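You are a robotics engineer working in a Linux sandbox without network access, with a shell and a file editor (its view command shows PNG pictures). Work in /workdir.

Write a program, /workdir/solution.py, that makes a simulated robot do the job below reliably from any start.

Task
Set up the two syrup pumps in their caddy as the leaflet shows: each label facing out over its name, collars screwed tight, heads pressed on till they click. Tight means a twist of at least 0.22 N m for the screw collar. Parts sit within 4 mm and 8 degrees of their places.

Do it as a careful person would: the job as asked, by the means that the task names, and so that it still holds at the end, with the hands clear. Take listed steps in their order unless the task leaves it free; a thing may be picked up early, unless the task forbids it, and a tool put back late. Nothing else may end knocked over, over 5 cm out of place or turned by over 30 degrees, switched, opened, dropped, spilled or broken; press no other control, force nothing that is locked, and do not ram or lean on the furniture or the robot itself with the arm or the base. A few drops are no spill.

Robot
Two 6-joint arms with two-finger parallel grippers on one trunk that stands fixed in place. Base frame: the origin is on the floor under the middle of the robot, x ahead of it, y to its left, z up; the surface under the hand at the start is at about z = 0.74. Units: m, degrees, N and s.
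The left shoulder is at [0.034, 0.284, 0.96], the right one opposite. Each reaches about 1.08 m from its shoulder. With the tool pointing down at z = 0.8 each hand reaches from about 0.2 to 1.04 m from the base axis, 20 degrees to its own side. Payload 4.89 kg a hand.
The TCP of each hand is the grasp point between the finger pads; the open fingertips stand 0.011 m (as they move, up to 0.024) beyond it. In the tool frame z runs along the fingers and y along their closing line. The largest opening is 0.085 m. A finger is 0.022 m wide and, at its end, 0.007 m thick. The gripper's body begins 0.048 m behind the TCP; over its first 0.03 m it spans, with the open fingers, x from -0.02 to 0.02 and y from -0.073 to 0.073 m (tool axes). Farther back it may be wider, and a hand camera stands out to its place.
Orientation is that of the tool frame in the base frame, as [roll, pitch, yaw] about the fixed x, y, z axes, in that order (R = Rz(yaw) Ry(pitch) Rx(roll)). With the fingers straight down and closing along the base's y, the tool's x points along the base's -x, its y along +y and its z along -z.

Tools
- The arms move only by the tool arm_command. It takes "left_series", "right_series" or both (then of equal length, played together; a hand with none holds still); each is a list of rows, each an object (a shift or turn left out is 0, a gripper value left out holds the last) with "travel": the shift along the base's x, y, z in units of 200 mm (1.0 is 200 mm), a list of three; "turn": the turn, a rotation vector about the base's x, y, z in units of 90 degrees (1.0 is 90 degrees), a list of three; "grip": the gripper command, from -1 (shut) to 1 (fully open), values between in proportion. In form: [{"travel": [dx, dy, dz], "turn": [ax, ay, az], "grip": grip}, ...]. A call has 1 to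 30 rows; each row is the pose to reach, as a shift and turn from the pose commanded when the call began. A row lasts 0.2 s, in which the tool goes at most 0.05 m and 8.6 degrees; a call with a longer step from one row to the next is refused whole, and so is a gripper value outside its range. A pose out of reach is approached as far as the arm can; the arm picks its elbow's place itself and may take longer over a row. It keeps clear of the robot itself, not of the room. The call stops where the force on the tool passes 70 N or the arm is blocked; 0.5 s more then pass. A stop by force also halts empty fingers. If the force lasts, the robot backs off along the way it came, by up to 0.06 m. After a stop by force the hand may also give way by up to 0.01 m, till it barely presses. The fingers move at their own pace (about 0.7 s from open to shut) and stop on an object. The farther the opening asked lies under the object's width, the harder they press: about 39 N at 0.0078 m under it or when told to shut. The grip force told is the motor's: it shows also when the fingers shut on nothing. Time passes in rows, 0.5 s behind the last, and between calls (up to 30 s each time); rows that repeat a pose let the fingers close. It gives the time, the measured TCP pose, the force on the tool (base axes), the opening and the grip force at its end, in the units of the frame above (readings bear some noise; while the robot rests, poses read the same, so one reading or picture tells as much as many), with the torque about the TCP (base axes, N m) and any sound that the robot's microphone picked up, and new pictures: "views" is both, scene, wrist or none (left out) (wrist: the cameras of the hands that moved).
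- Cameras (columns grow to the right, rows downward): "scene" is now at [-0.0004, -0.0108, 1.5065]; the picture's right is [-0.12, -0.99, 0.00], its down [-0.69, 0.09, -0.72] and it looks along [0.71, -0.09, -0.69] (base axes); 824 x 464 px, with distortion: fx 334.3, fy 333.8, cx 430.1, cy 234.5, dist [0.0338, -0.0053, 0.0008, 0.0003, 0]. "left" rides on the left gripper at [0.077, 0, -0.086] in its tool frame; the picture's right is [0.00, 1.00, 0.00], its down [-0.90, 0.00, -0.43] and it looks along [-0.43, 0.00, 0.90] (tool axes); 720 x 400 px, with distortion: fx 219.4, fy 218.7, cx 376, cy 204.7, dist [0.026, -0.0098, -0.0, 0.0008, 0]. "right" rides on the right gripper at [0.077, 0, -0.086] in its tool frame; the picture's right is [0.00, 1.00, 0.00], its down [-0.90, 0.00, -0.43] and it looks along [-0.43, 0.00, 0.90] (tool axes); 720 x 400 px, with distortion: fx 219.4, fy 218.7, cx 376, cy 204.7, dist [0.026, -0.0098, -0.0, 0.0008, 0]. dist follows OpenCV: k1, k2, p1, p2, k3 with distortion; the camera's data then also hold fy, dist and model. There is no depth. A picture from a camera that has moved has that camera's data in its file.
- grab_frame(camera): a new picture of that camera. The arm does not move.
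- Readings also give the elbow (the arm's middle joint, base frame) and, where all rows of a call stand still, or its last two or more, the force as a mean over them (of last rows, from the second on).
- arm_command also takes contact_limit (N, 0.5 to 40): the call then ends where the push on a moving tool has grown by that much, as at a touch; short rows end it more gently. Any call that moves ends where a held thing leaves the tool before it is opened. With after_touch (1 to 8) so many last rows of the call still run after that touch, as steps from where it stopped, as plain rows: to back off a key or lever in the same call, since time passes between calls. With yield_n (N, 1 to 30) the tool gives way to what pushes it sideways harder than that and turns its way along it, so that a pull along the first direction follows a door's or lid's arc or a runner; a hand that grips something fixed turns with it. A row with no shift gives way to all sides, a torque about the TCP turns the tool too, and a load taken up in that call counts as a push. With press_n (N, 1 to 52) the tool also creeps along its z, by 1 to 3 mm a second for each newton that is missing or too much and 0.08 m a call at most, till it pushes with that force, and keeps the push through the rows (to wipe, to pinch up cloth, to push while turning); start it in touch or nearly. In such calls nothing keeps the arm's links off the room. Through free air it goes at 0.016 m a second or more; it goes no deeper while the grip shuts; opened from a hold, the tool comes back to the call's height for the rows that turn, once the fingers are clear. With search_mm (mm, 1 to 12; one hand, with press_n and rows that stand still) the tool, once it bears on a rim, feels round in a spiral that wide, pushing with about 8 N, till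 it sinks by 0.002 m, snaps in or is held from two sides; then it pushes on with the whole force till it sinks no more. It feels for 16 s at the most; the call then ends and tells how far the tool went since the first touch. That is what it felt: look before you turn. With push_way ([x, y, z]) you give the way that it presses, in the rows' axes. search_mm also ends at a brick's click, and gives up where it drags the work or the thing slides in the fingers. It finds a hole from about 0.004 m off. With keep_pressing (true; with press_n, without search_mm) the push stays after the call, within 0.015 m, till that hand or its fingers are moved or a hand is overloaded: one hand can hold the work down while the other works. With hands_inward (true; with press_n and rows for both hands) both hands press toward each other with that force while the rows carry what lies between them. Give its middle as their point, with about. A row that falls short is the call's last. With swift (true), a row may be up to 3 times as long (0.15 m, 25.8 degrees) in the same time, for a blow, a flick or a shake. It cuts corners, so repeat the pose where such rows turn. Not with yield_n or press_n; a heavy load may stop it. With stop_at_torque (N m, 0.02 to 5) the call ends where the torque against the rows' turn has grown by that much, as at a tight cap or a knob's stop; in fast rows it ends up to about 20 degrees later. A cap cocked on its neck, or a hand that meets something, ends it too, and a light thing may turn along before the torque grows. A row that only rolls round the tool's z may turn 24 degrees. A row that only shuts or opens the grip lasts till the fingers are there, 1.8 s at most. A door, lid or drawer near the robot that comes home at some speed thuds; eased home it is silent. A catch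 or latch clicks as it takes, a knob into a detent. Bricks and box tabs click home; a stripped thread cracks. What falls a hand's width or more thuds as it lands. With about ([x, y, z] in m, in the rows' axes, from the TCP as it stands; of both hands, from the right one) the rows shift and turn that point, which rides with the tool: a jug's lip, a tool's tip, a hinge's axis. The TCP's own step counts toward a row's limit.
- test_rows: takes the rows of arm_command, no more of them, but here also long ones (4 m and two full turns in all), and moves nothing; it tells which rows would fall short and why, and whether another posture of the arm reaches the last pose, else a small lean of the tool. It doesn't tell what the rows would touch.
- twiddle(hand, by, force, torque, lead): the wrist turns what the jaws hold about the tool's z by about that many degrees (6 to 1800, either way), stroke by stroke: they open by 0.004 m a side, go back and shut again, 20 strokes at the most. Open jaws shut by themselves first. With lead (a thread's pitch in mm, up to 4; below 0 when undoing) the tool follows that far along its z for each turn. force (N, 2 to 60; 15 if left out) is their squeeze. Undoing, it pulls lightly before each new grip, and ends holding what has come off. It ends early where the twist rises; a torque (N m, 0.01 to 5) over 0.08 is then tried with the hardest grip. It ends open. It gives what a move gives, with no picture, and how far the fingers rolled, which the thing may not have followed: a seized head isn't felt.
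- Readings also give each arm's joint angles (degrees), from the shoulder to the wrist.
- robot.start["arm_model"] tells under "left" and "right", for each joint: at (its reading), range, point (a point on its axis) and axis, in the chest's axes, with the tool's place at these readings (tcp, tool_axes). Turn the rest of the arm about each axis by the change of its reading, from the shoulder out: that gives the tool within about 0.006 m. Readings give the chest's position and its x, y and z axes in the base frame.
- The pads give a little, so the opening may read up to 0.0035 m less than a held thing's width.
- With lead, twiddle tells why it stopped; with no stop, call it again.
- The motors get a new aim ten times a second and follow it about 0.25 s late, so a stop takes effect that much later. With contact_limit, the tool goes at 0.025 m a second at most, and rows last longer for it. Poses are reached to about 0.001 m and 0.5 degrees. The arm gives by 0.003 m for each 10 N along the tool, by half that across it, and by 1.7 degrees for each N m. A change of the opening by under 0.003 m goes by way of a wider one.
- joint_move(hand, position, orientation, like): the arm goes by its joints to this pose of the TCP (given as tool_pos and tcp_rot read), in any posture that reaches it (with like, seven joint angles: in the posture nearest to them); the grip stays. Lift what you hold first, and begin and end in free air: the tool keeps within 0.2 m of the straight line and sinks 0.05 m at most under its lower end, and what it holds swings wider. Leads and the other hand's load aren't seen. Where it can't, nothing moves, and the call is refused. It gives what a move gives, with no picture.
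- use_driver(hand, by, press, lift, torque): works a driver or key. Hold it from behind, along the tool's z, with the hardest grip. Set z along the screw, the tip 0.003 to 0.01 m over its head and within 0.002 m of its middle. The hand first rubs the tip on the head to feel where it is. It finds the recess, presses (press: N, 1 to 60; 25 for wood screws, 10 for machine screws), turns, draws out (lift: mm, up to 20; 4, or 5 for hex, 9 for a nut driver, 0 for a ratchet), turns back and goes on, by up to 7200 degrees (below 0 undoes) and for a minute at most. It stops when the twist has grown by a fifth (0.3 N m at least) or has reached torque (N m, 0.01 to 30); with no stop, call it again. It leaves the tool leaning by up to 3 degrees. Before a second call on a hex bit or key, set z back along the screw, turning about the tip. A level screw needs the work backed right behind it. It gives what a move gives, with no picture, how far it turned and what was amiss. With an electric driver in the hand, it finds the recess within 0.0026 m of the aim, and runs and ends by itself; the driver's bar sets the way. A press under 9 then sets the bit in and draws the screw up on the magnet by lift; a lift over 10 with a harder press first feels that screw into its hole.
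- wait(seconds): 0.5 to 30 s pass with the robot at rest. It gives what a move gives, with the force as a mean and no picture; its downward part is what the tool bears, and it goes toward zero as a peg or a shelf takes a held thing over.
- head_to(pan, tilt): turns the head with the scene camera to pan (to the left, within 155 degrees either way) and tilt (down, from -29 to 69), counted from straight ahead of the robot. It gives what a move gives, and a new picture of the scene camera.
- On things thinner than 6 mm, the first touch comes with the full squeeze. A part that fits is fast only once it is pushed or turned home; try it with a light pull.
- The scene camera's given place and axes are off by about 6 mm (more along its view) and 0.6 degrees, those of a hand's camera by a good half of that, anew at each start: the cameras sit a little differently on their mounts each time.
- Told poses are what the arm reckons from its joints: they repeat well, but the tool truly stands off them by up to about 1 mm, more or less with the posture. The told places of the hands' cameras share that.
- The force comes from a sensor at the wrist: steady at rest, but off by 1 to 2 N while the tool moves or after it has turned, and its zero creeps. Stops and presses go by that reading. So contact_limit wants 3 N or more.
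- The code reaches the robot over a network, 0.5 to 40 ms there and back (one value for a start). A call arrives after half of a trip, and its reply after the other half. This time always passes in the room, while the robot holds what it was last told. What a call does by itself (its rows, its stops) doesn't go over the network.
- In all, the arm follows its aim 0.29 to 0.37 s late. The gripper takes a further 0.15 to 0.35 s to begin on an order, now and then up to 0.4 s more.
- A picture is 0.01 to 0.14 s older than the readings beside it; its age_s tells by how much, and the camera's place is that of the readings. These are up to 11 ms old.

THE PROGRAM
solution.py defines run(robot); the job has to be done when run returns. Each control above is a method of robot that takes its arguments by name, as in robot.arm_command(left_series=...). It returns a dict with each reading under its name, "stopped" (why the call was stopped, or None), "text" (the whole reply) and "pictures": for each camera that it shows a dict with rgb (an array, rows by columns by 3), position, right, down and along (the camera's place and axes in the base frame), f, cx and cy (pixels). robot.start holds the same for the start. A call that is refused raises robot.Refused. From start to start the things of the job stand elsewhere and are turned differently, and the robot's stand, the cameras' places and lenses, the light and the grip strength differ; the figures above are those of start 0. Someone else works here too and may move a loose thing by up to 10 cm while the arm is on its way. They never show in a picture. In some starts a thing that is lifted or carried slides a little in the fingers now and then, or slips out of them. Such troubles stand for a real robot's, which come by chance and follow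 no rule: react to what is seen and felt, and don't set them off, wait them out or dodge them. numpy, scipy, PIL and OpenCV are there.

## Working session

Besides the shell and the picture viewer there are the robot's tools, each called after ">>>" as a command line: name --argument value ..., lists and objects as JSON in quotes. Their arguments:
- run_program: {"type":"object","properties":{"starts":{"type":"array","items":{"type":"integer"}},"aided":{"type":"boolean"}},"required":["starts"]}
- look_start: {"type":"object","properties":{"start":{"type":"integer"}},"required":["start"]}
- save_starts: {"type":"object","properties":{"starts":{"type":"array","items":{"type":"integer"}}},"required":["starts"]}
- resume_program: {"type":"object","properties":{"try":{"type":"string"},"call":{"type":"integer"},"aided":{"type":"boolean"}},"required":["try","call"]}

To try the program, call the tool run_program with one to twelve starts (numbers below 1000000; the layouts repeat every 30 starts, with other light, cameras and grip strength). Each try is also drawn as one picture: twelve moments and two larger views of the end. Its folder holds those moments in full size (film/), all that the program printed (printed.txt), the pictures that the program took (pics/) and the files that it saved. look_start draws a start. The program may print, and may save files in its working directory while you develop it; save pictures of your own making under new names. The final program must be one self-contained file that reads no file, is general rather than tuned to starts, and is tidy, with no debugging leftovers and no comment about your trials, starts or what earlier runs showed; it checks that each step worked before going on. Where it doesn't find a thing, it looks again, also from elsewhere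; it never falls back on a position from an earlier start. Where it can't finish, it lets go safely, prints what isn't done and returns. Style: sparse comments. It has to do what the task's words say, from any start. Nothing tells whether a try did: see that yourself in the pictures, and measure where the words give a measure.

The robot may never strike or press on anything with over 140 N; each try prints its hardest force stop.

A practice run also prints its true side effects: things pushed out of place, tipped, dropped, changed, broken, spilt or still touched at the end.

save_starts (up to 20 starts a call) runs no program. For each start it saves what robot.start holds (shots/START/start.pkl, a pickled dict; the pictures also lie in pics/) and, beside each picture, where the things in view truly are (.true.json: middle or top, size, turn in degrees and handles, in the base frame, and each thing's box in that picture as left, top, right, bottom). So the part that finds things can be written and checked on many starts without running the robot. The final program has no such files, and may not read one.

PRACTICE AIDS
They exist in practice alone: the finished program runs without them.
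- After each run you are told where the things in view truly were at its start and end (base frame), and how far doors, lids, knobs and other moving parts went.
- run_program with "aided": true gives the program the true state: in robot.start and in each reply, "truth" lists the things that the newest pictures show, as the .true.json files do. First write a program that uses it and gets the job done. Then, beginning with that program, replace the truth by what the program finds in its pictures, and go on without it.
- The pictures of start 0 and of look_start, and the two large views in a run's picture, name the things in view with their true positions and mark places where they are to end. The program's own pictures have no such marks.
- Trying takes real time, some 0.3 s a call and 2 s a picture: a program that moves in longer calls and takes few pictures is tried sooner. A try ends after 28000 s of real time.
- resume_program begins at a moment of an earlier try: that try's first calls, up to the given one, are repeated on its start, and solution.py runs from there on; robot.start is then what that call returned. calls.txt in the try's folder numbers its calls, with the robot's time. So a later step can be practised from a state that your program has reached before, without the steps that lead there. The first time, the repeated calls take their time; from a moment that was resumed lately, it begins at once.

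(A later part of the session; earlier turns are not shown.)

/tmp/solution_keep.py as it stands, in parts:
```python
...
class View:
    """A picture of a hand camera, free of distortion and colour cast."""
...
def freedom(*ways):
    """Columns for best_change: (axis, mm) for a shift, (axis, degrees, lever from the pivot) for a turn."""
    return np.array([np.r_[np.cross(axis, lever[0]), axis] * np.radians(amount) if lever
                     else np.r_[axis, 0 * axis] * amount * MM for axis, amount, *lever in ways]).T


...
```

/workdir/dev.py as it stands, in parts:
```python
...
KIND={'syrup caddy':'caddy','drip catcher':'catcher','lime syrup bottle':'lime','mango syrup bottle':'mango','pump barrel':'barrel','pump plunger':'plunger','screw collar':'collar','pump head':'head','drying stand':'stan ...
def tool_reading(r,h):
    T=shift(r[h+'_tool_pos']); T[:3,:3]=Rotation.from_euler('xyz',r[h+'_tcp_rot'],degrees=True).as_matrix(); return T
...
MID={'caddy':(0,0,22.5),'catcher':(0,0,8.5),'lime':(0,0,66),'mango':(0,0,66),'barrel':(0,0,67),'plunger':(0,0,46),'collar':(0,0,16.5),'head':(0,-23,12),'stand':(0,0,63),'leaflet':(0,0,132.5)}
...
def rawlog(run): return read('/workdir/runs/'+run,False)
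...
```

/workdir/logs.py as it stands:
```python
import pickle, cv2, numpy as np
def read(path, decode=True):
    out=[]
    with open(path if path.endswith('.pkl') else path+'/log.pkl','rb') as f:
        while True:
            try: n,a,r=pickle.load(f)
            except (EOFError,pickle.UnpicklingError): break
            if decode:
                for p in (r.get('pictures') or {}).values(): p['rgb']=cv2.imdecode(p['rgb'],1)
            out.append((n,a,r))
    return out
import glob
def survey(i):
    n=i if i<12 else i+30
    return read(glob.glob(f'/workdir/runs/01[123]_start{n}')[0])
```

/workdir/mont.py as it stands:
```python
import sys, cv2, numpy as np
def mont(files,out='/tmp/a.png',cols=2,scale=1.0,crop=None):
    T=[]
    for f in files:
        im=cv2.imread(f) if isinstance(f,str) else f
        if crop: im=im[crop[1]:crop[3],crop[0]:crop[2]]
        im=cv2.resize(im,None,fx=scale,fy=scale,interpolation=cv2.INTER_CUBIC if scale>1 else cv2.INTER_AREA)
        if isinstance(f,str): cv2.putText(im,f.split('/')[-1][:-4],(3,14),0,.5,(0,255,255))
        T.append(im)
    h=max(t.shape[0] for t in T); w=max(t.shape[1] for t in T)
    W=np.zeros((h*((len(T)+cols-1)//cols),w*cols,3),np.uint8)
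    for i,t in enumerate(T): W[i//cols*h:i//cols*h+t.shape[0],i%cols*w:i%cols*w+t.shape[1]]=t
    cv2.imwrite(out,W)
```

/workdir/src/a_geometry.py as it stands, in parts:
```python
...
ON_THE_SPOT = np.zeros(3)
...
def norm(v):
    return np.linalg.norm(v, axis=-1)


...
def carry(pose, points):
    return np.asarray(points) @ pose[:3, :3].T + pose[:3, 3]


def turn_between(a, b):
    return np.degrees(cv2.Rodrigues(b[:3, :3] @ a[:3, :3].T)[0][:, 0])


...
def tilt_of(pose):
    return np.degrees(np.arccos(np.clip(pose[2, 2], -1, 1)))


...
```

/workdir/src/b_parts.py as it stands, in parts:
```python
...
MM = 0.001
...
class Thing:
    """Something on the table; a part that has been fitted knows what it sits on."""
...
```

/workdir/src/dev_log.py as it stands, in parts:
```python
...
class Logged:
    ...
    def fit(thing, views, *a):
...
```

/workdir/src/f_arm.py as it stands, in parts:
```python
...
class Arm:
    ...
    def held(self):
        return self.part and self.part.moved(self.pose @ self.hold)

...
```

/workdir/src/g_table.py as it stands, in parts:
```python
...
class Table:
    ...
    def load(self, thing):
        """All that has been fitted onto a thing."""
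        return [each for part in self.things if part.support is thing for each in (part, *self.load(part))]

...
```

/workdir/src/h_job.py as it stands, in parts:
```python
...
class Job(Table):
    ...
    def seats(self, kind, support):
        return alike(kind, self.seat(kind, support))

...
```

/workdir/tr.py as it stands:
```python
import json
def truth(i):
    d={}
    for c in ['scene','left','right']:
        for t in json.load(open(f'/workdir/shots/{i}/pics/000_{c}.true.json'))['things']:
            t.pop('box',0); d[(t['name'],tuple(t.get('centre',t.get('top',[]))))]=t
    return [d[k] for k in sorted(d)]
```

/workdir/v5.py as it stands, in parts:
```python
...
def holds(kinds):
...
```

```bash
cd /workdir; grep "fit check_hold" runs/01[4-9]*/trace.txt runs/02*/trace.txt | sed 's/  */ /g; s/runs.//; s/_start/_/; s/.trace.txt//; s/fit check_hold //; s/moved //; s/\[ /[/g' | awk '{split($NF,a,"/"); d=a[1]-a[2]; if (d>1.9||d<-1.9||($2=="barrel"&&0)) print}' | cut -c1-140; grep -c "fit check_hold" runs/01[4-9]*/trace.txt runs/02*/trace.txt | awk -F: '{s+=$2} END{print s}'
```

```text
014_11:73 mango q 0.64 seen 33 [-0.4 -1.2 -0.1] [-2.1 0.1 -0.2] err [-0.5 0.4 -0.2] yaw -0 tilt 2.1/0
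014_11:90 barrel q 0.15 seen 74 [0.6 2. 0.7] [4.8 -1. 0. ] err [-1.2 1.8 0.6] yaw -23 tilt 89.3/85
014_11:92 barrel q 0.19 seen 73 [1. -0. 0.] [0. 0. -0.] err [0.2 1.2 -1.1] yaw -77 tilt 0.1/5
014_11:119 barrel q 0.34 seen 52 [0. 0.2 1.7] [1.8 1.2 -0. ] err [-0.5 0.5 2.9] yaw 1 tilt 89.9/87
014_11:121 barrel q 0.14 seen 49 [0.2 -0.8 4.7] [3. 0.1 -0. ] err [-0.1 -1. 5.6] yaw -0 tilt 87.8/84
014_11:144 barrel q 0.07 seen 70 [0.1 0.1 0. ] [-0. -0. 0.2] err [1. 2.9 0.2] yaw -4 tilt 89.1/84
014_11:144 barrel q 0.12 seen 70 [0.4 1.9 -3.6] [1.9 -0.1 -0. ] err [1.3 4.7 -3.4] yaw -5 tilt 90.9/84
014_11:147 barrel q 0.18 seen 70 [-1.4 0.6 0. ] [-0. 0. 0.] err [-0.6 -2.7 -4.1] yaw -31 tilt 0.2/7
014_11:147 barrel q 0.18 seen 72 [-1. 3.4 0.4] [0.4 -0. 0.2] err [-0.2 0. -3.7] yaw -31 tilt 0.3/7
014_11:175 plunger q 0.37 seen 12 [-2.4 2.2 -0.8] [2.4 2.5 0. ] err [-1.2 1.8 -1.2] yaw 90 tilt 3.5/0
014_11:177 plunger q 0.25 seen 12 [-0.1 -0.1 0. ] [-0. -0. 0.] err [-1.1 1.6 -0.7] yaw 91 tilt 0.1/3
014_11:177 plunger q 0.25 seen 12 [0. -0.3 -0.1] [-0.4 -0.3 0. ] err [-1. 1.4 -0.8] yaw 91 tilt 0.5/3
014_11:216 plunger q 0.23 seen 14 [2.8 0.2 -0.1] [0.8 -3.6 -0.1] err [1.3 -0.4 0.1] yaw 89 tilt 3.7/0
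014_11:218 plunger q 0.22 seen 13 [-0.2 0.5 0. ] [-0. -0. 0.] err [0.7 0.3 0. ] yaw 89 tilt 0.1/4
014_11:218 plunger q 0.21 seen 13 [-1.4 0.2 0.3] [-0.3 1.4 0.1] err [-0.5 -0. 0.3] yaw 89 tilt 1.4/4
014_13:68 catcher q 0.60 seen 83 [0.3 -0.7 -4.1] [-4. -1.1 -0.1] err [-0.3 0.3 -4.5] yaw 180 tilt 4.2/0
014_13:83 lime q 0.47 seen 35 [1.1 1.7 2.6] [1.3 -1.4 -0. ] err [1.2 2.4 2.5] yaw -0 tilt 2.0/0
014_13:118 barrel q 0.52 seen 75 [-0.8 -0.4 0.3] [0.7 -1.2 -0. ] err [-0.3 0.6 0.7] yaw 3 tilt 82.9/85
014_13:133 barrel q 0.17 seen 75 [-0.2 -0.5 -0.7] [-2.6 1.4 0.1] err [-0.9 -1.8 0.2] yaw 17 tilt 3.0/1
014_22:110 barrel q 0.41 seen 32 [1. 0.5 -0.5] [0.6 -1.7 0.5] err [1.1 0.2 -0.7] yaw 0 tilt 86.1/84
014_22:131 plunger q 0.33 seen 13 [2. 1.7 -0.6] [2.1 -2.2 -0.1] err [1. 1.2 -1.2] yaw 90 tilt 3.0/0
014_22:133 plunger q 0.27 seen 13 [0.1 0.2 0. ] [0. -0. -0.] err [0.2 2.5 -0.6] yaw 91 tilt 0.1/3
014_22:171 plunger q 0.37 seen 21 [5.1 1.1 -1.8] [0.5 -1.9 0.3] err [3.6 1. -1.6] yaw 91 tilt 2.0/0
014_22:425 head q 0.09 seen 29 [-1.2 -0.4 -0.9] [-3.2 13.2 -0.8] err [0.2 -0.3 -25.1] yaw -1 tilt 13.5/2
014_22:436 head q 0.04 seen 38 [-0. 0. 0.] [0. 0. -0.] err [6.4 0.9 -23.4] yaw 2 tilt 0.4/14
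014_22:436 head q 0.09 seen 38 [-1. -1. 1.2] [-0.7 2.8 1.9] err [5.5 -0.1 -22.2] yaw 4 tilt 2.5/14
014_22:447 head q 0.08 seen 38 [0.1 0.1 0. ] [0. 0. 0.2] err [6.6 -0.2 -21.5] yaw 4 tilt 0.2/17
014_22:447 head q 0.11 seen 38 [2. -0.1 -1.2] [0.1 -0.4 1.7] err [8.5 -0.4 -22.7] yaw 6 tilt 0.5/17
014_22:458 head q 0.09 seen 38 [0. -0. 0.] [-0. 0. 0.2] err [8.4 -0.6 -23.1] yaw 6 tilt 0.2/16
014_22:458 head q 0.19 seen 40 [-0.7 -1.4 1.3] [-0.1 0.3 3.3] err [7.7 -1.9 -21.7] yaw 9 tilt 0.1/16
014_24:69 lime q 0.35 seen 34 [-2.2 2.1 3.6] [2.2 1.3 0.2] err [-1.5 1.9 3.7] yaw 0 tilt 2.6/0
014_24:90 lime q 0.35 seen 33 [-2.3 1.1 3.5] [1.6 1.7 0.5] err [-2.2 1. 3.5] yaw 0 tilt 2.4/0
014_24:126 barrel q 0.09 seen 73 [0.6 -0.8 0.9] [-3.7 -3. -0.1] err [1.9 -2.6 1.6] yaw -0 tilt 4.6/1
014_24:184 barrel q 0.42 seen 68 [-1.5 2.1 0. ] [-0. 0. -0.] err [-3. 7.5 0.5] yaw -46 tilt 0.1/4
014_24:207 plunger q 0.30 seen 12 [-2.5 2.5 -1. ] [2.2 2.2 -0.3] err [-1.3 2.4 -1.1] yaw 87 tilt 3.1/0
014_24:209 plunger q 0.32 seen 13 [0.1 0.1 0. ] [0. -0. -0.] err [-1.5 1.8 -1. ] yaw 86 tilt 0.1/3
014_24:237 plunger q 0.41 seen 10 [0.1 0.1 0. ] [-0. 0. -0.] err [-2.5 4.2 -1.5] yaw 87 tilt 0.3/6
014_24:237 plunger q 0.55 seen 8 [-0.9 1.6 1.4] [2.9 2.4 0.2] err [-3.4 5.6 -0.1] yaw 87 tilt 3.5/6
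014_24:268 plunger q 0.56 seen 9 [-0.1 -0. 0. ] [-0. -0. 0.] err [-4.1 5.6 -1.2] yaw 87 tilt 0.2/10
014_24:268 plunger q 0.60 seen 9 [0.6 -0.5 1.1] [-0.1 -0.1 0.2] err [-3.5 5.2 -0.1] yaw 87 tilt 0.1/10
014_24:296 plunger q 0.33 seen 7 [-1.1 -0. 0. ] [-0. -0. 0.] err [-5.2 5.3 -0.8] yaw 87 tilt 0.2/12
014_24:296 plunger q 0.56 seen 10 [0.8 -1. 1.3] [-1.2 -1. 0.2] err [-3.3 4.3 0.5] yaw 87 tilt 1.4/12
014_24:325 plunger q 0.50 seen 10 [-0.3 -0.1 0. ] [-0. -0. 0.] err [-3.9 5. 0. ] yaw 88 tilt 0.2/12
014_24:325 plunger q 0.60 seen 10 [0.7 -0.9 1.8] [-0.2 -0.2 0.3] err [-2.9 4.1 1.8] yaw 89 tilt 0.5/12
014_24:353 plunger q 0.55 seen 10 [-0.1 -0. 0. ] [0. -0. 0.] err [-2.6 4.2 2.4] yaw 88 tilt 0.2/12
014_24:353 plunger q 0.63 seen 11 [0.8 -1. 1.2] [-0.5 -0.4 0.2] err [-1.7 3.2 3.6] yaw 88 tilt 0.4/12
014_24:382 plunger q 0.55 seen 10 [-0.1 -0. 0. ] [0. 0. 0.] err [-3.5 4.5 2.7] yaw 88 tilt 0.0/13
014_24:382 plunger q 0.57 seen 11 [1. -1.1 0.9] [-1. -0.8 0.2] err [-2.4 3.4 3.6] yaw 88 tilt 1.2/13
014_24:462 plunger q 0.50 seen 11 [1.6 -2.1 0. ] [-0. 0. 0.] err [-3. 4.3 1.9] yaw 90 tilt 0.3/19
014_24:462 plunger q 0.71 seen 12 [1.6 -1.7 1.9] [-2.9 -2.3 0.3] err [-3.1 4.7 3.8] yaw 91 tilt 4.0/19
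014_24:505 plunger q 0.49 seen 13 [0.9 -0.8 0. ] [0. 0. 0.] err [-2.7 3.8 3.3] yaw 90 tilt 0.2/19
014_24:505 plunger q 0.65 seen 13 [1.3 -1.7 2.3] [-0.9 -0.8 0.4] err [-2.3 2.9 5.6] yaw 91 tilt 1.0/19
014_24:549 plunger q 0.62 seen 13 [-0.2 0.2 0. ] [0. -0. 0.1] err [-2.1 3.9 5.1] yaw 91 tilt 0.3/20
014_24:549 plunger q 0.68 seen 14 [1.3 -1.8 1.7] [-1.1 -0.9 0.3] err [-0.6 1.9 6.8] yaw 91 tilt 1.4/20
014_25:55 catcher q 0.63 seen 85 [-0.2 -0.4 -3.4] [-3.5 0. 0.1] err [-0.5 0.4 -3.9] yaw -179 tilt 3.5/0
014_25:104 barrel q 0.10 seen 71 [1.3 -2.7 -0.9] [-2.9 -1.6 0.1] err [0.6 -3.1 -0.2] yaw 1 tilt 3.3/1
014_25:124 barrel q 0.41 seen 68 [1.6 -2.6 0. ] [0. -0. -0.] err [-2.6 4.5 -0.1] yaw -14 tilt 0.2/8
014_25:152 barrel q 0.43 seen 68 [0.4 -0.8 0. ] [0. -0. 0.] err [-2.9 3.3 -0.1] yaw -14 tilt 0.2/8
014_7:59 catcher q 0.61 seen 83 [0.3 -0.8 -4.5] [-4.1 -1.4 0. ] err [-0.3 -0.4 -4.1] yaw 180 tilt 4.5/0
014_7:210 barrel q 0.39 seen 28 [-0.4 0.1 0. ] [0. 0. -0.1] err [-0.2 -0.2 0.9] yaw -4 tilt 86.2/84
014_7:229 plunger q 0.20 seen 13 [3. -0.8 -0.9] [-0.8 -3. -0. ] err [2.1 -0.1 -0.5] yaw 90 tilt 3.0/0
014_7:231 plunger q 0.24 seen 13 [0. 0.3 0. ] [-0. 0. -0.] err [1.9 -0.3 -1.2] yaw 91 tilt 0.2/3
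014_7:231 plunger q 0.22 seen 13 [0.4 0.2 -0.4] [-0. -0. 0.] err [2.3 -0.3 -1.7] yaw 91 tilt 0.2/3
014_7:248 plunger q 0.23 seen 13 [2.3 -1.4 -1.5] [-2. -3.4 -0.1] err [1.2 -0.9 0.3] yaw 92 tilt 3.9/0
014_7:250 plunger q 0.30 seen 13 [-0.1 -0. 0. ] [-0. -0. 0.] err [1.7 -0.5 0.6] yaw 92 tilt 0.2/4
014_7:250 plunger q 0.28 seen 13 [-0.5 0.2 0.5] [0.1 0.1 0. ] err [1.3 -0.4 1.1] yaw 92 tilt 0.2/4
014_7:491 head q 0.80 seen 41 [0.1 -1.3 0. ] [-0. 0. -3.5] err [-0.6 -0.1 1.1] yaw -1 tilt 0.1/3
015_87:94 barrel q 0.63 seen 60 [-0.1 -0.2 0. ] [0.3 -0. -0.1] err [0.6 1.4 3.2] yaw -0 tilt 84.8/82
015_87:130 barrel q 0.81 seen 20 [-0.1 0.7 -1. ] [1.3 0. 0. ] err [-0.1 2.4 1.4] yaw -16 tilt 85.7/83
017_24:62 catcher q 0.59 seen 88 [-0.3 0.2 -2.8] [-0.3 0.2 0.3] err [0. 0. -0.3] yaw 180 tilt 0.3/4
017_25:62 catcher q 0.63 seen 87 [-0.1 -0.4 2. ] [-0.8 0. -0.3] err [-1.1 0.5 -0.5] yaw -180 tilt 0.8/4
017_61:62 catcher q 0.69 seen 86 [-0.4 -0.4 -0.8] [-0.2 0.7 -0.1] err [0.1 -0.5 -0.7] yaw -0 tilt 0.9/3
017_61:145 lime q 0.17 seen 40 [0.5 0.2 3.4] [0. -0. 0.1] err [-3.9 21.3 -1.4] yaw 101 tilt 0.2/24
017_61:174 lime q 0.16 seen 41 [0.6 0.3 3.2] [0. -0. -0.2] err [-3.3 19.5 -0.9] yaw 100 tilt 0.2/22
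017_61:203 lime q 0.21 seen 41 [0.4 -0. 3.7] [0. -0. -0.3] err [0.6 18.2 -0.2] yaw 101 tilt 0.3/21
017_62:153 lime q 0.12 seen 45 [-0.2 0.3 0.1] [-0. 0. 0.2] err [-9.1 -4.8 0.4] yaw 4 tilt 0.1/10
017_65:62 catcher q 0.66 seen 75 [-0. 0.3 2.6] [0.1 -0. -0.2] err [-0.2 -1.2 -2. ] yaw 180 tilt 0.2/10
017_66:62 catcher q 0.55 seen 63 [-0.5 -0.4 1.1] [-0.9 -0.5 0. ] err [-2.2 1.7 -2.8] yaw -180 tilt 1.3/5
017_69:62 catcher q 0.73 seen 66 [0.2 -0. -3. ] [-0.2 0. -0.1] err [-0.2 0.1 -2.7] yaw 180 tilt 0.3/12
017_69:91 catcher q 0.72 seen 65 [0.2 -0.3 -2.9] [0. -0. -0.1] err [0.1 0.4 -3. ] yaw 180 tilt 0.2/11
017_69:120 catcher q 0.69 seen 66 [0.1 0.1 -3. ] [-0.3 -0. -0. ] err [0.4 0.1 -3. ] yaw 180 tilt 0.1/11
018_31:228 barrel q 0.77 seen 56 [-0.8 0.8 3.1] [1.8 1.8 -0.1] err [-0.9 0.8 3.3] yaw -1 tilt 87.1/85
018_32:41 barrel q 0.77 seen 60 [0.3 -0. 4.7] [0. 3.1 -0.1] err [-1.2 0.3 4. ] yaw -1 tilt 87.7/84
018_32:166 barrel q 0.78 seen 57 [0.8 0.1 3.4] [-0. -2.3 -0. ] err [-1. -0.4 2.9] yaw -2 tilt 86.7/83
018_32:238 plunger q 0.65 seen 43 [0.1 -0.2 -1.2] [-0. 0. -0.] err [-0.6 -0.1 -1.5] yaw -62 tilt 0.3/3
018_34:134 barrel q 0.70 seen 56 [0.4 0.8 3.1] [1.9 -1.9 -0. ] err [-0.5 -0.2 3.1] yaw -4 tilt 87.4/84
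018_35:117 barrel q 0.83 seen 21 [0.3 0.7 -1.7] [1.8 -1.8 -0. ] err [-0.2 1. -2.2] yaw -1 tilt 87.1/84
018_39:135 barrel q 0.63 seen 59 [0.2 0.2 1.7] [-3.2 3.1 -0.2] err [2.5 2.5 0.8] yaw -0 tilt 80.1/84
018_39:400 head q 0.67 seen 46 [-1.6 0. -5.1] [0. -0. -3.9] err [-2.3 1.3 1.8] yaw -3 tilt 0.1/14
019_119:126 barrel q 0.76 seen 57 [0.1 -0.2 1.8] [2.1 2.1 0. ] err [-0.8 -1.3 2.1] yaw -2 tilt 87.5/85
019_91:132 barrel q 0.85 seen 50 [-0.8 0.5 2.7] [1.6 1.7 0.3] err [-0.7 0.8 2.9] yaw -2 tilt 87.2/85
020_124:233 plunger q 0.43 seen 38 [0.1 -1.2 0.3] [-2.4 -0. -0.4] err [-0.3 3.8 -1.6] yaw 177 tilt 87.7/90
020_124:555 head q 0.39 seen 20 [0.5 0.4 -2.5] [0. 0. 1.] err [0. 0.7 4.2] yaw 1 tilt 0.1/11
020_128:343 collar q 0.59 seen 34 [-0.2 0.4 -0.3] [-0. -0. -0.] err [0. -0.8 1.1] yaw 35 tilt 0.1/6
020_128:461 head q 0.53 seen 35 [-1. 0.1 2.7] [-0. -0. -0.7] err [-0.9 0.8 2.8] yaw 0 tilt 0.0/3
020_128:540 head q 0.57 seen 29 [0.2 0.9 -0.8] [0. -0. -1.6] err [1. 0.1 -1. ] yaw 0 tilt 31.9/36
020_130:128 barrel q 0.45 seen 58 [-0.5 -0.9 1.9] [-2.4 2.5 0.9] err [2.2 2.6 0.7] yaw -2 tilt 81.2/85
020_132:94 barrel q 0.76 seen 59 [-0.1 0.1 1.5] [1.8 -0. -0. ] err [-0. -0.4 1.2] yaw 1 tilt 86.4/84
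020_132:128 barrel q 0.74 seen 59 [-0.6 -0.1 2.7] [3.1 0. 0.5] err [-0.8 0.3 3. ] yaw -5 tilt 87.7/85
020_134:112 barrel q 0.66 seen 62 [0.3 0.5 3. ] [0.6 -0.6 0. ] err [-0.3 0.7 2.6] yaw 2 tilt 85.6/83
020_134:671 head q 0.80 seen 37 [-0.6 1. -4.1] [0. 0. -3.6] err [-0.4 1.2 1.2] yaw -2 tilt 0.0/10
020_138:493 head q 0.83 seen 40 [0.8 0.6 -1.5] [-0. 0. -2.9] err [-0. 0.7 -0.5] yaw -1 tilt 0.1/4
656
```

```bash
cd /workdir; export OMP_NUM_THREADS=1 OPENBLAS_NUM_THREADS=1; cat > x3.py <<'E'
"""Collects the looks at held parts over their seats."""
from dev import *
import re
cases=[]
for d in sorted(glob.glob('runs/01[789]*')+glob.glob('runs/02*')):
    run=d[5:]; ins=None
    for l in open(d+'/trace.txt'):
        w=l.split()
        if w[1]=='INSERT': ins=int(w[0])
        if w[1]=='ADVANCE': ins=None
        if 'fit check_hold' in l and ins:
            S=pickle.load(open(f'{d}/state{ins}.pkl','rb')); h=S['hand']; aim,mount,k,hold,width=S['arms'][h]; n=int(w[0]); r=rawlog(run)[n][2]; kind=S['things'][k][0]
            tool=tool_reading(r,h); T=[t for t in r.get('truth',[]) if KIND.get(t['name'])==kind]
            if T:
                t=min(T,key=lambda t:norm(tool[:3,3]-t['centre']))
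                cases.append((run,n,kind,tool,mount,min(r[h+'_finger_gap'],.085),hold,r['pictures'][h],[(x[0],x[1]) for x in S['things'] if x[4]],t))
            ins=None
    rawlog.cache_clear()
pickle.dump(cases,open('/tmp/holds.pkl','wb')); print(collections.Counter(c[2] for c in cases))
E
python3 x3.py
cat > x4.py <<'E'
from dev import *
C=pickle.load(open('/tmp/holds.pkl','rb')); out=collections.defaultdict(list)
for run,n,kind,tool,mount,op,hold,p,things,t in C:
    if kind=='barrel': continue
    view=View(dict(p,rgb=cv2.imdecode(p['rgb'],1)),tool,mount,op); things=[Thing(*x) for x in things]; held=Thing(kind,tool@hold)
    across,lever=tool[:3,1],held.centre-carry(tool,Z*.016)
    a,qa,_=fit(held,[view],things,freedom((X,.6),(Y,.6),(Z,5),(Z,1,ON_THE_SPOT)),20)
    b,qb,_=fit(held,[view],things,freedom((X,.6),(Y,.6),(Z,3),(Z,1.5,ON_THE_SPOT),(across,8,lever)),20)
    b,qb,_=fit(b,[view],things,freedom((X,.6),(Y,.6),(Z,3),(Z,1.5,ON_THE_SPOT),(across,8,lever)),8)
    e=lambda x: (carry(x.pose,np.array(MID[kind])*MM)-t['centre'])*1000
    out[kind].append((t['tilt'],tilt_of(b.pose),qa,qb,run[:3]+'_'+run[9:],n,e(a),e(b),turn_between(held.pose,b.pose)@across))
np.set_printoptions(precision=1)
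for k,v in out.items():
    z=[x for x in v if x[0]<2]; print(k,len(z),'swing pct',np.percentile([x[8] for x in z],[0,10,50,90,100]),'dq max',np.round(sorted(x[3]-x[2] for x in z)[-3:],2).tolist(),'z err',np.percentile([x[6][2] for x in z],[0,10,50,90,100]))
    for x in v:
        if x[0]>=2 or x[1]>4: print('   ',x[4],x[5],'true',x[0],f'fit {x[8]:.1f} q {x[2]:.2f}->{x[3]:.2f}',x[6],x[7])
E
python3 x4.py
```

```text
Traceback (most recent call last):
  File "/workdir/x3.py", line 12, in <module>
    S=pickle.load(open(f'{d}/state{ins}.pkl','rb')); h=S['hand']; aim,mount,k,hold,width=S['arms'][h]; n=int(w[0]); r=rawlog(run)[n][2]; kind=S['things'][k][0]
                  ~~~~^^^^^^^^^^^^^^^^^^^^^^^^^^^^
FileNotFoundError: [Errno 2] No such file or directory: 'runs/017_start61/state142.pkl'
Traceback (most recent call last):
  File "/workdir/x4.py", line 2, in <module>
    C=pickle.load(open('/tmp/holds.pkl','rb')); out=collections.defaultdict(list)
                  ~~~~^^^^^^^^^^^^^^^^^^^^^^^
FileNotFoundError: [Errno 2] No such file or directory: '/tmp/holds.pkl'
```

```bash
cd /workdir && ls && wc -l src/*.py && cat src/h_job.py
```

```text
build.sh
camlib.py
det.sh
dev.py
digest.py
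dims.py
e1.py
e2.py
e3.py
ed.py
explib.py
grip_fit.npz
grip_fit.py
logs.py
mont.py
old
pics
probe_self.py
prof.py
replay.py
runs
scores.py
shots
sim.py
slides.py
solution.py
src
start0
survey_exp.py
t1.py
t2.py
t3.py
t4.py
t4s.py
t5.py
t6.py
t7.py
t8.py
t9.py
tr.py
track.py
tt.sh
u1.py
u2.py
u3.py
u4.py
u5.py
u6.py
u7.py
u8.py
u9.py
v1.py
v2.py
v3.py
v4.py
v5.py
v6.py
v7.py
v8.py
w1.py
w10.py
w2.py
w3.py
w4.py
w5.py
w6.py
w7.py
w8.py
w9.py
why.py
x1.py
x2.py
x3.py
x4.py
   151 src/a_geometry.py
   168 src/b_parts.py
   269 src/c_vision.py
   237 src/d_search.py
   137 src/dev_log.py
   302 src/e_plan.py
   124 src/f_arm.py
   204 src/g_table.py
   425 src/h_job.py
  2017 total


# ---------------------------------------------------------------- the job

STEPS = ([("catcher", "caddy")] + [(bottle, "caddy") for bottle in POCKETS]
         + list(itertools.product(("barrel", "plunger", "collar", "head"), POCKETS)))
RING = [spin(Z * angle)[:3, 0] for angle in (0, 180, 60, 240, 120, 300)]
RINGS = RING + [1.75 * np.cross(Z, way) for way in RING]
PITCH, TIGHT = 0.003, 0.36
POCKET_PLAY = 5  # degrees by which a bottle turns along with its collar
ON_SEAT = freedom((X, 1.5), (Y, 1.5), (Z, 3, ON_THE_SPOT))


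def taps(kind, height):
    """The shifts and turns to try for a part that has come down on a rim so many mm over its seat."""
    if kind == "catcher":
        return [(0.0012 * way, turn) for way in [ON_THE_SPOT, *RINGS] for turn in (0, 0.7, -0.7)][1:]
    return [(way * (0.005 if height > 70 else 0.0012), 0) for way in RINGS]


class Job(Table):

    def fitted(self, kind, support):
        return next((part for part in self.things
                     if part.kind == kind and part.support and part.support.kind == support), None)

    def open_steps(self):
        return [step for step in STEPS if not (self.fitted(*step) and self.fitted(*step).home)]

    def guides(self, support):
        """The things that show where the next part goes."""
        support = self.one(support)
        return [support] if support.kind == "caddy" else self.load(support)[-2:] or [support]

    def seat(self, kind, support):
        """The pose in which a part comes to rest."""
        caddy = self.one("caddy")
        if support == "caddy":
            return caddy.pose @ self.pockets.get(kind, TRAY)
        seat = caddy.pose @ self.pockets[support] @ at(z=FITTINGS[kind].height) @ spin(-Z * POCKET_PLAY / 2)
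        seat[:2, 3] = self.guides(support)[-1].pose[:2, 3]
        return seat

    def seats(self, kind, support):
        return alike(kind, self.seat(kind, support))

    def spot(self, thing, views):
        """A part that was lost over its seat may have fallen onto it."""
        sightings, (kind, support) = [super().spot(thing, views)], self.open_steps()[0]
        if thing.kind == kind and thing.pose is not None and self.loose("caddy"):
            seated = thing.moved(self.seat(kind, support))
            if norm((seated.centre - thing.centre)[:2]) < 0.03:
                seated, quality, _ = fit(seated, nearest_views(seated, views), self.others(thing), ON_SEAT)
                seated.support = self.one(support)
                sightings.append((0.75 * quality / USUAL[kind], seated))
        return max(sightings, key=lambda sighting: sighting[0])

    def plan(self, part, support, rooms):
        """The move that fits a part; none for one that first has to be set down squarely."""
        if part.toppled or (part.kind == "catcher" and rooms["left"].clearance(part.solids, part.pose[None]) < MM):
            return None
        picks = picks_of(part, GRASPS[part.kind], rooms)
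        return plan_move(part, picks, self.seats(part.kind, support), rise_of(part), rooms)

    def in_the_way(self, thing, poses, margin):
        """Loose parts that the thing would meet in these poses."""
        return [part for part in self.loose()
                if part is not thing and Room([part]).clearance(thing.solids, np.array(poses)).min() < margin]

    def grasp(self, part, move):
        opening, lift = move.grasp.width + SLACK, lift_of(part)
        near = raised(part.pose @ move.grasp.pose, lift)
        part.tried.append(move)
        for reach in (2, 0.94, 0.88, 0.82):
            with contextlib.suppress(NoWay):
                self.travel(move.hand, drawn_in(move.hand, near, max(0.93, near[2, 3] + 0.04), reach), opening)
                self.expect(part, self.look())
                break
        self.travel(move.hand, raised(part.pose @ move.grasp.pose, lift), opening)
        self.expect(part, self.look(), 2)
        arm, tool = self.arm, part.pose @ move.grasp.pose
        arm.move(raised(tool, lift - 0.005))
        touched = arm.feel(tool, 0.004) and apart(arm.pose, tool) > 0.003
        if touched or not arm.take(part, move.grasp):
            arm.grip(opening)
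            arm.move(raised(tool, lift))
            raise Astray(f"the fingers missed the {part.kind}", part)
        part.support, part.doubts, part.tried = None, 0, []
        self.things.remove(part)

    def pick(self, part, move):
        self.grasp(part, move)
        self.arm.move(raised(self.arm.aim, lift_of(part)), 0.012)

    def check_hold(self):
        """A look that also finds how far the held part has slid down in the fingers, or a long one has swung."""
        arm, view = self.arm, self.look()
        held, view.held = arm.part.moved(arm.pose @ arm.first_hold), []
        across, lever = arm.pose[:3, 1], held.centre - carry(arm.pose, Z * 0.018)
        ways = [(Z, 5), (Z, 1, ON_THE_SPOT)]
        if held.kind in ("barrel", "plunger") and tilt_of(arm.hold) < 155:
            ways = [(Z, 2.5), (across, 5, lever), (np.cross(across, held.pose[:3, 2]), 0.7, lever)]
        slid, quality, _ = fit(held, [view], self.things, freedom((X, 0.6), (Y, 0.6), *ways), 20)
        if quality > 0.5 * USUAL[held.kind]:
            arm.hold = inv(arm.pose) @ slid.pose
        view.held = [arm.held]
        return view

    def carry_over(self, goals, rise, spare=0.002):
        """Brings the held part over the easiest of these poses and gives its number."""
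        arm = self.arm
        tools = np.reshape(goals, (-1, 4, 4)) @ inv(arm.hold)
        costs = strain(arm.hand, raised(tools, spare), rise - spare, arm.width + SLACK, self.room(arm.hand))
        costs += [0.0005 * norm(turn_between(arm.aim, tool)) for tool in tools]
        for k in np.argsort(costs)[:min(8, np.isfinite(costs).sum())]:
            with contextlib.suppress(NoWay):
                self.travel(arm.hand, raised(tools[k], rise))
                return k
        raise NoWay(f"the {arm.part.kind} can't be brought there as it is held")

    def put_down(self, places):
        arm = self.arm
        place = places[self.carry_over(places, 0.04, 0.008)]
        self.check_hold()
        tool = place @ inv(arm.hold)
        arm.move(raised(tool, 0.018))
        arm.feel(raised(tool, -0.008), 0.002)
        part = arm.let_go().moved(place)
        self.things.append(part)
        arm.play([raised(arm.aim @ at(z=-back), up * MM) for back, up in ((7, 1), (15, 2), (15, 15), (15, 30))])
        if tipped(place):
            self.lost.append(part)
        else:
            view = self.look()
            self.expect(part, view)
            self.read(part, [view])
        return part

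    def put_away(self):
        """Puts the held part down wherever that can be done."""
        arm, kind = self.arm, self.arm.part.kind
        for lay in LAYS[kind]:
            with contextlib.suppress(NoWay):
                return self.put_down([pose for place in free_places(arm.held, lay, self.room(arm.hand), self.edge)[:100]
                                      for pose in alike(kind, place)])
        raise NoWay(f"the {kind} can't be put down")

    def moves_aside(self, part, lay, support, keep_free):
        """Moves that put a part down in the open that way up; with a support, so that it can go on from there."""
        rooms, room = self.rooms(part), Room(self.others(part) + self.clutter + list(keep_free))
        picks = picks_of(part, grasps_for(part.kind, lay), rooms)[:60]
        righting = [grasp for better in LAYS[part.kind] if tilt_of(better) < tilt_of(lay) - 45
                    for grasp in grasps_for(part.kind, better)]
        for place in free_places(part, lay, room, self.edge)[:40] if picks else []:
            onward = move = plan_move(part, picks, alike(part.kind, place), 0.04, rooms)
            if move and support and righting:
                onward = next(iter(picks_of(part.moved(place), righting, rooms)), None)
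            elif move and support and not tipped(lay):
                onward = self.plan(part.moved(place), support, rooms)
            if onward:
                yield move._replace(cost=move.cost + onward.cost)

    def set_aside(self, part, support=None, keep_free=()):
        """Puts a part down in the open; False where it can't."""
        if self.uncover(part):
            return True
        best, *others = LAYS[part.kind]
        for lay in [best] + [lay for lay in others if tilt_of(lay) < tilt_of(part.pose) + 25]:
            moves = list(itertools.islice(self.moves_aside(part, lay, support, keep_free), 8))
            if moves:
                move = moves[np.argmin([move.cost + 0.03 * rank for rank, move in enumerate(moves)])]
                self.pick(part, move)
                self.put_down([move.goal])
                return True
        return False

    def uncover(self, thing):
        """Takes off a part that lies on the thing, if there is one."""
        over = [part for part in self.in_the_way(thing, [raised(thing.pose, h) for h in (0.008, 0.02)], -0.002)
                if part.kind == "barrel" and part.centre[2] > thing.pose[2, 3]]
        return any(self.set_aside(part) for part in over if thing.kind != "barrel" or part.centre[2] > thing.centre[2])

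    def draw_caddy_near(self):
        """Slides the caddy within easy reach; False while there is more to do."""
        caddy, = self.need("caddy")
        if caddy.home:
            return True
        goal = caddy_place(caddy, self.others(caddy, *self.loose(), *self.load(caddy)) + self.clutter, self.loose())
        if goal is None:
            caddy.home = True
            return True
        for part in self.in_the_way(caddy, [caddy.pose, blend(caddy.pose, goal, 0.5), goal], 0.006):
            if self.set_aside(part, keep_free=[caddy.moved(goal)]):
                return False
        load = self.load(caddy)
        rooms = self.rooms(caddy)
        move = plan_move(caddy, picks_of(caddy, GRASPS["caddy"], rooms), [goal], lift_of(caddy), rooms)
        if move:
            self.grasp(caddy, move)
            self.things.append(caddy)
            self.arm.part = None
            self.arm.move(goal @ inv(caddy.pose) @ self.arm.aim, 0.005, 2)
            for thing in load + [caddy]:
                thing.pose = goal @ inv(caddy.pose) @ thing.pose
            self.arm.let_go()
            self.arm.move(raised(self.arm.aim, lift_of(caddy)))
            caddy.home = True
            self.expect(caddy, self.arm.look(), 4)
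        caddy.home = True
        return True

    def fetch(self, kind, support):
        """Picks up a part so that it can be fitted, or else makes that easier."""
        parts = self.need(kind)
        seat = self.seat(kind, support)
        for part in self.in_the_way(parts[0], [seat, raised(seat, 0.02)], 0.002):
            if self.set_aside(part):
                return
        plans = [(move, part) for part in parts if (move := self.plan(part, support, self.rooms(part)))]
        if plans:
            move, part = min(plans, key=lambda plan: plan[0].cost)
            if not self.uncover(part):
                self.pick(part, move)
        elif not any(self.set_aside(part, support) for part in parts):
            if not any(self.clear_round(part) for part in parts):
                raise Astray(f"no hand can bring the {kind} to its place", *parts)

    def clear_round(self, part):
        """Takes away one of the loose parts that crowd this one."""
        ring = Thing("ring", on_table(*part.centre[:2], 0), [rod("glass", 260, 0, 20)])
        crowd = [other for other in self.loose() if other is not part and norm(other.centre - part.centre) < 0.14]
        return any(self.set_aside(other, keep_free=[ring])
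                   for other in sorted(crowd, key=lambda other: norm(other.centre - part.centre)))

    def lower(self, seat):
        """Lowers the held part until its seat bears it, tapping round on a rim. False where it does not get there."""
        arm = self.arm
        fitting, tool = FITTINGS[arm.part.kind], seat @ inv(arm.hold)
        arm.move(raised(tool, (fitting.depth + fitting.slack) * MM))
        level, aims, middle = np.inf, [tool], seat[:3, 3]
        while aims:
            aim = aims.pop(0)
            if level < np.inf:
                arm.play([raised(arm.aim, 0.003), raised(aim, (level + 3) * MM)])
            if not arm.feel(raised(aim, -(fitting.slack + 4) * MM), 0.002):
                return False
            height = (arm.pose[2, 3] - tool[2, 3]) / MM
            if height < fitting.slack:
                return True
            if 70 < height < 110:
                return False  # a barrel's tube has gone down beside the neck
            if height < level - 2.5:
                level = height
                aims = [shift(step) @ spin_about(middle, Z * turn) @ aim for step, turn in taps(arm.part.kind, height)]
        return False

    def insert(self, kind, support):
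        arm, guides = self.arm, self.guides(support)
        for _ in range(2):
            number = self.carry_over(self.seats(kind, support), rise_of(arm.part))
            height, view = arm.aim[2, 3], self.check_hold()
            if support == "caddy":
                self.expect(guides[0], view)
            elif kind != "barrel":
                self.refit(guides, [view], ON_SEAT[:, :2])
            arm.sounds = ""
            if self.lower(self.seats(kind, support)[number]) or (kind == "head" and arm.clicked):
                return
            arm.move(raised(arm.aim, height - arm.aim[2, 3]), 0.01)
        self.lost.append(self.one("caddy"))
        raise NoWay(f"the {kind} does not go in")

    def settle(self, kind, support):
        """Brings the held part home from its seat, lets go of it and checks it."""
        arm, seat = self.arm, self.seat(kind, support)
        home = raised(seat, -FITTINGS[kind].travel * MM)
        part, arm.part = arm.held, None
        part.support = self.one(support)
        self.things.append(part)
        try:
            if kind == "collar" and self.held_aslant(part):
                return
            if kind == "collar":
                self.screw(part, home)
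            if kind == "head":
                self.press(part, home)
        finally:
            arm.grip(arm.width + SLACK)
            arm.move(raised(arm.aim, 0.035), 0.015)
        part.pose, part.home = home, kind in ("collar", "head")
        self.confirm(part, [arm.look()])

    def held_aslant(self, part):
        """Whether a part on its seat is better taken anew, from nearer straight above."""
        tilt = tilt_of(self.arm.aim)
        return tilt < 175 and any(tilt_of(pick.grasp.pose) > tilt + 10
                                  for pick in picks_of(part, GRASPS[part.kind], self.rooms(part))[:1])

    def confirm(self, part, views):
        """Looks whether a part is in its place, a bottle with its label and a head with its spout to the front."""
        if not (self.refit([part], views, ON_SEAT) or self.refit([part], self.look_round(part), ON_SEAT) or part.home):
            part.support = None
            raise Astray(f"the {part.kind} does not show in its place", part)
        if part.kind in POCKETS:
            self.read(part, views)
        askew = abs(wrap(yaw_of(part.pose) - yaw_of(self.one("caddy").pose)))
        if part.kind in POCKETS and askew > 45:
            part.support = None
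            raise Trouble(f"the label of the {part.kind} does not face out")
        part.home = part.kind != "head" or askew < 6

    def press(self, head, home):
        """Turns the spout to the front and presses the head down till it clicks."""
        arm = self.arm
        arm.move(spin_about(head.pose[:3, 3], Z * wrap(yaw_of(home) - yaw_of(head.pose))) @ arm.aim, degrees=3)
        if head.pose[2, 3] < home[2, 3] + 0.002:
            return
        for _ in range(16):
            arm.move(raised(arm.aim, -0.0015))
            if arm.clicked:
                return
            if arm.reading("force")[2] > 30:
                break
        raise Trouble("the head does not click")

    def stroke_range(self, collar, depth):
        """How far the hand can turn back and on about the collar, in degrees."""
        arm = self.arm
        limits = []
        for angles in (np.arange(10, 121, 10), -np.arange(10, 121, 10)):
            poses = np.array([spin_about(collar.centre, Z * angle) @ raised(arm.aim, -depth) for angle in angles])
            costs = strain(arm.hand, poses, depth, arm.width + SLACK, self.room(arm.hand, collar))
            limits.append(max(5, 10 * np.argmin(np.r_[costs < 2.5, False])))
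        return np.array(limits) * [1, -1] * min(1, 120 / sum(limits))

    def screw(self, collar, home):
        """Runs the collar down in light strokes, then twists it tight with a firm grip."""
        arm = self.arm
        base, start, depth = arm.aim, collar.pose, collar.pose[2, 3] - home[2, 3]
        back, on = self.stroke_range(collar, depth)
        axis, angle, sunk, let_go = start[:3, 3], 0.0, 0.0, -np.inf

        def pose_at(angle, sunk):
            return raised(spin_about(axis, Z * angle) @ base, -min(sunk, depth))

        def regrip(opening):
            arm.grip(arm.width + 0.008)
            way = [pose_at(a, sunk) for a in np.linspace(angle, back, 2 + int(abs(back - angle) / 20))[1:]]
            arm.play(way + way[-1:] * 3, [None] * (len(way) + 1) + [opening], swift=True)

        for _ in range(80):
            regrip(arm.width - 0.0035)
            steps = np.linspace(0, back - on, 2 + int((back - on) / 8))[1:]
            stopped = arm.play([pose_at(back - step, sunk + step / 360 * PITCH) for step in steps], stop_at_torque=0.15)
            angle = turn_between(base, arm.aim)[2]
            sunk += (back - angle) / 360 * PITCH
            collar.pose = raised(start, -min(sunk, depth))
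            if stopped and sunk > depth - 0.006:
                regrip(0)
                slack = arm.twist(axis)
                for angle in np.arange(back, max(on, back - 36), -1.5)[1:]:
                    arm.play([pose_at(angle, sunk)] * 3)
                    if (twist := arm.twist(axis)) - max(slack, let_go) > TIGHT:
                        arm.grip(arm.width + 0.008)
                        if twist - (let_go := arm.twist(axis)) > 0.85 * TIGHT:
                            return
                        break
            if sunk > depth + 0.009:
                break
        raise Trouble("the collar does not come tight")

    def advance(self, kind, support):
        """Does the next bit of work on a step."""
        self.find_lost()
        part = self.fitted(kind, support)
        if part and not FITTINGS[kind].travel:
            self.confirm(part, [])
        elif part:
            for move in picks_of(part, GRASPS[kind], self.rooms(part))[:1]:
                self.grasp(part, move)
                self.settle(kind, support)
        elif self.arm.part:
            self.deliver(kind, support)
        elif self.draw_caddy_near():
            self.fetch(kind, support)

    def deliver(self, kind, support):
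        """Fits the held part, or puts it down to begin anew with it."""
        try:
            if self.arm.part.kind != kind:
                raise NoWay("another part comes first")
            self.insert(kind, support)
        except NoWay as reason:
            raise Astray(str(reason), self.put_away()) from reason
        self.settle(kind, support)

    def work(self):
        self.explore()
        tries = collections.Counter()
        while (steps := self.open_steps()) and tries[steps[0]] < 14:
            tries[steps[0]] += 1
            try:
                self.advance(*steps[0])
            except Trouble as trouble:
                print(trouble)
                self.lost += [thing for thing in getattr(trouble, "things", ()) if thing not in self.lost]

    def leave(self):
        """Puts down what is still held and takes the hands away."""
        for _ in range(3):
            with contextlib.suppress(Trouble):
                if self.arm.part:
                    self.put_away()
                return self.park()


def run(robot):
    job = Job(robot)
    try:
        job.work()
    except Trouble as trouble:
        print(trouble)
    job.leave()
    for kind, support in job.open_steps():
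        print(f"not done: {kind} on {support}")
```

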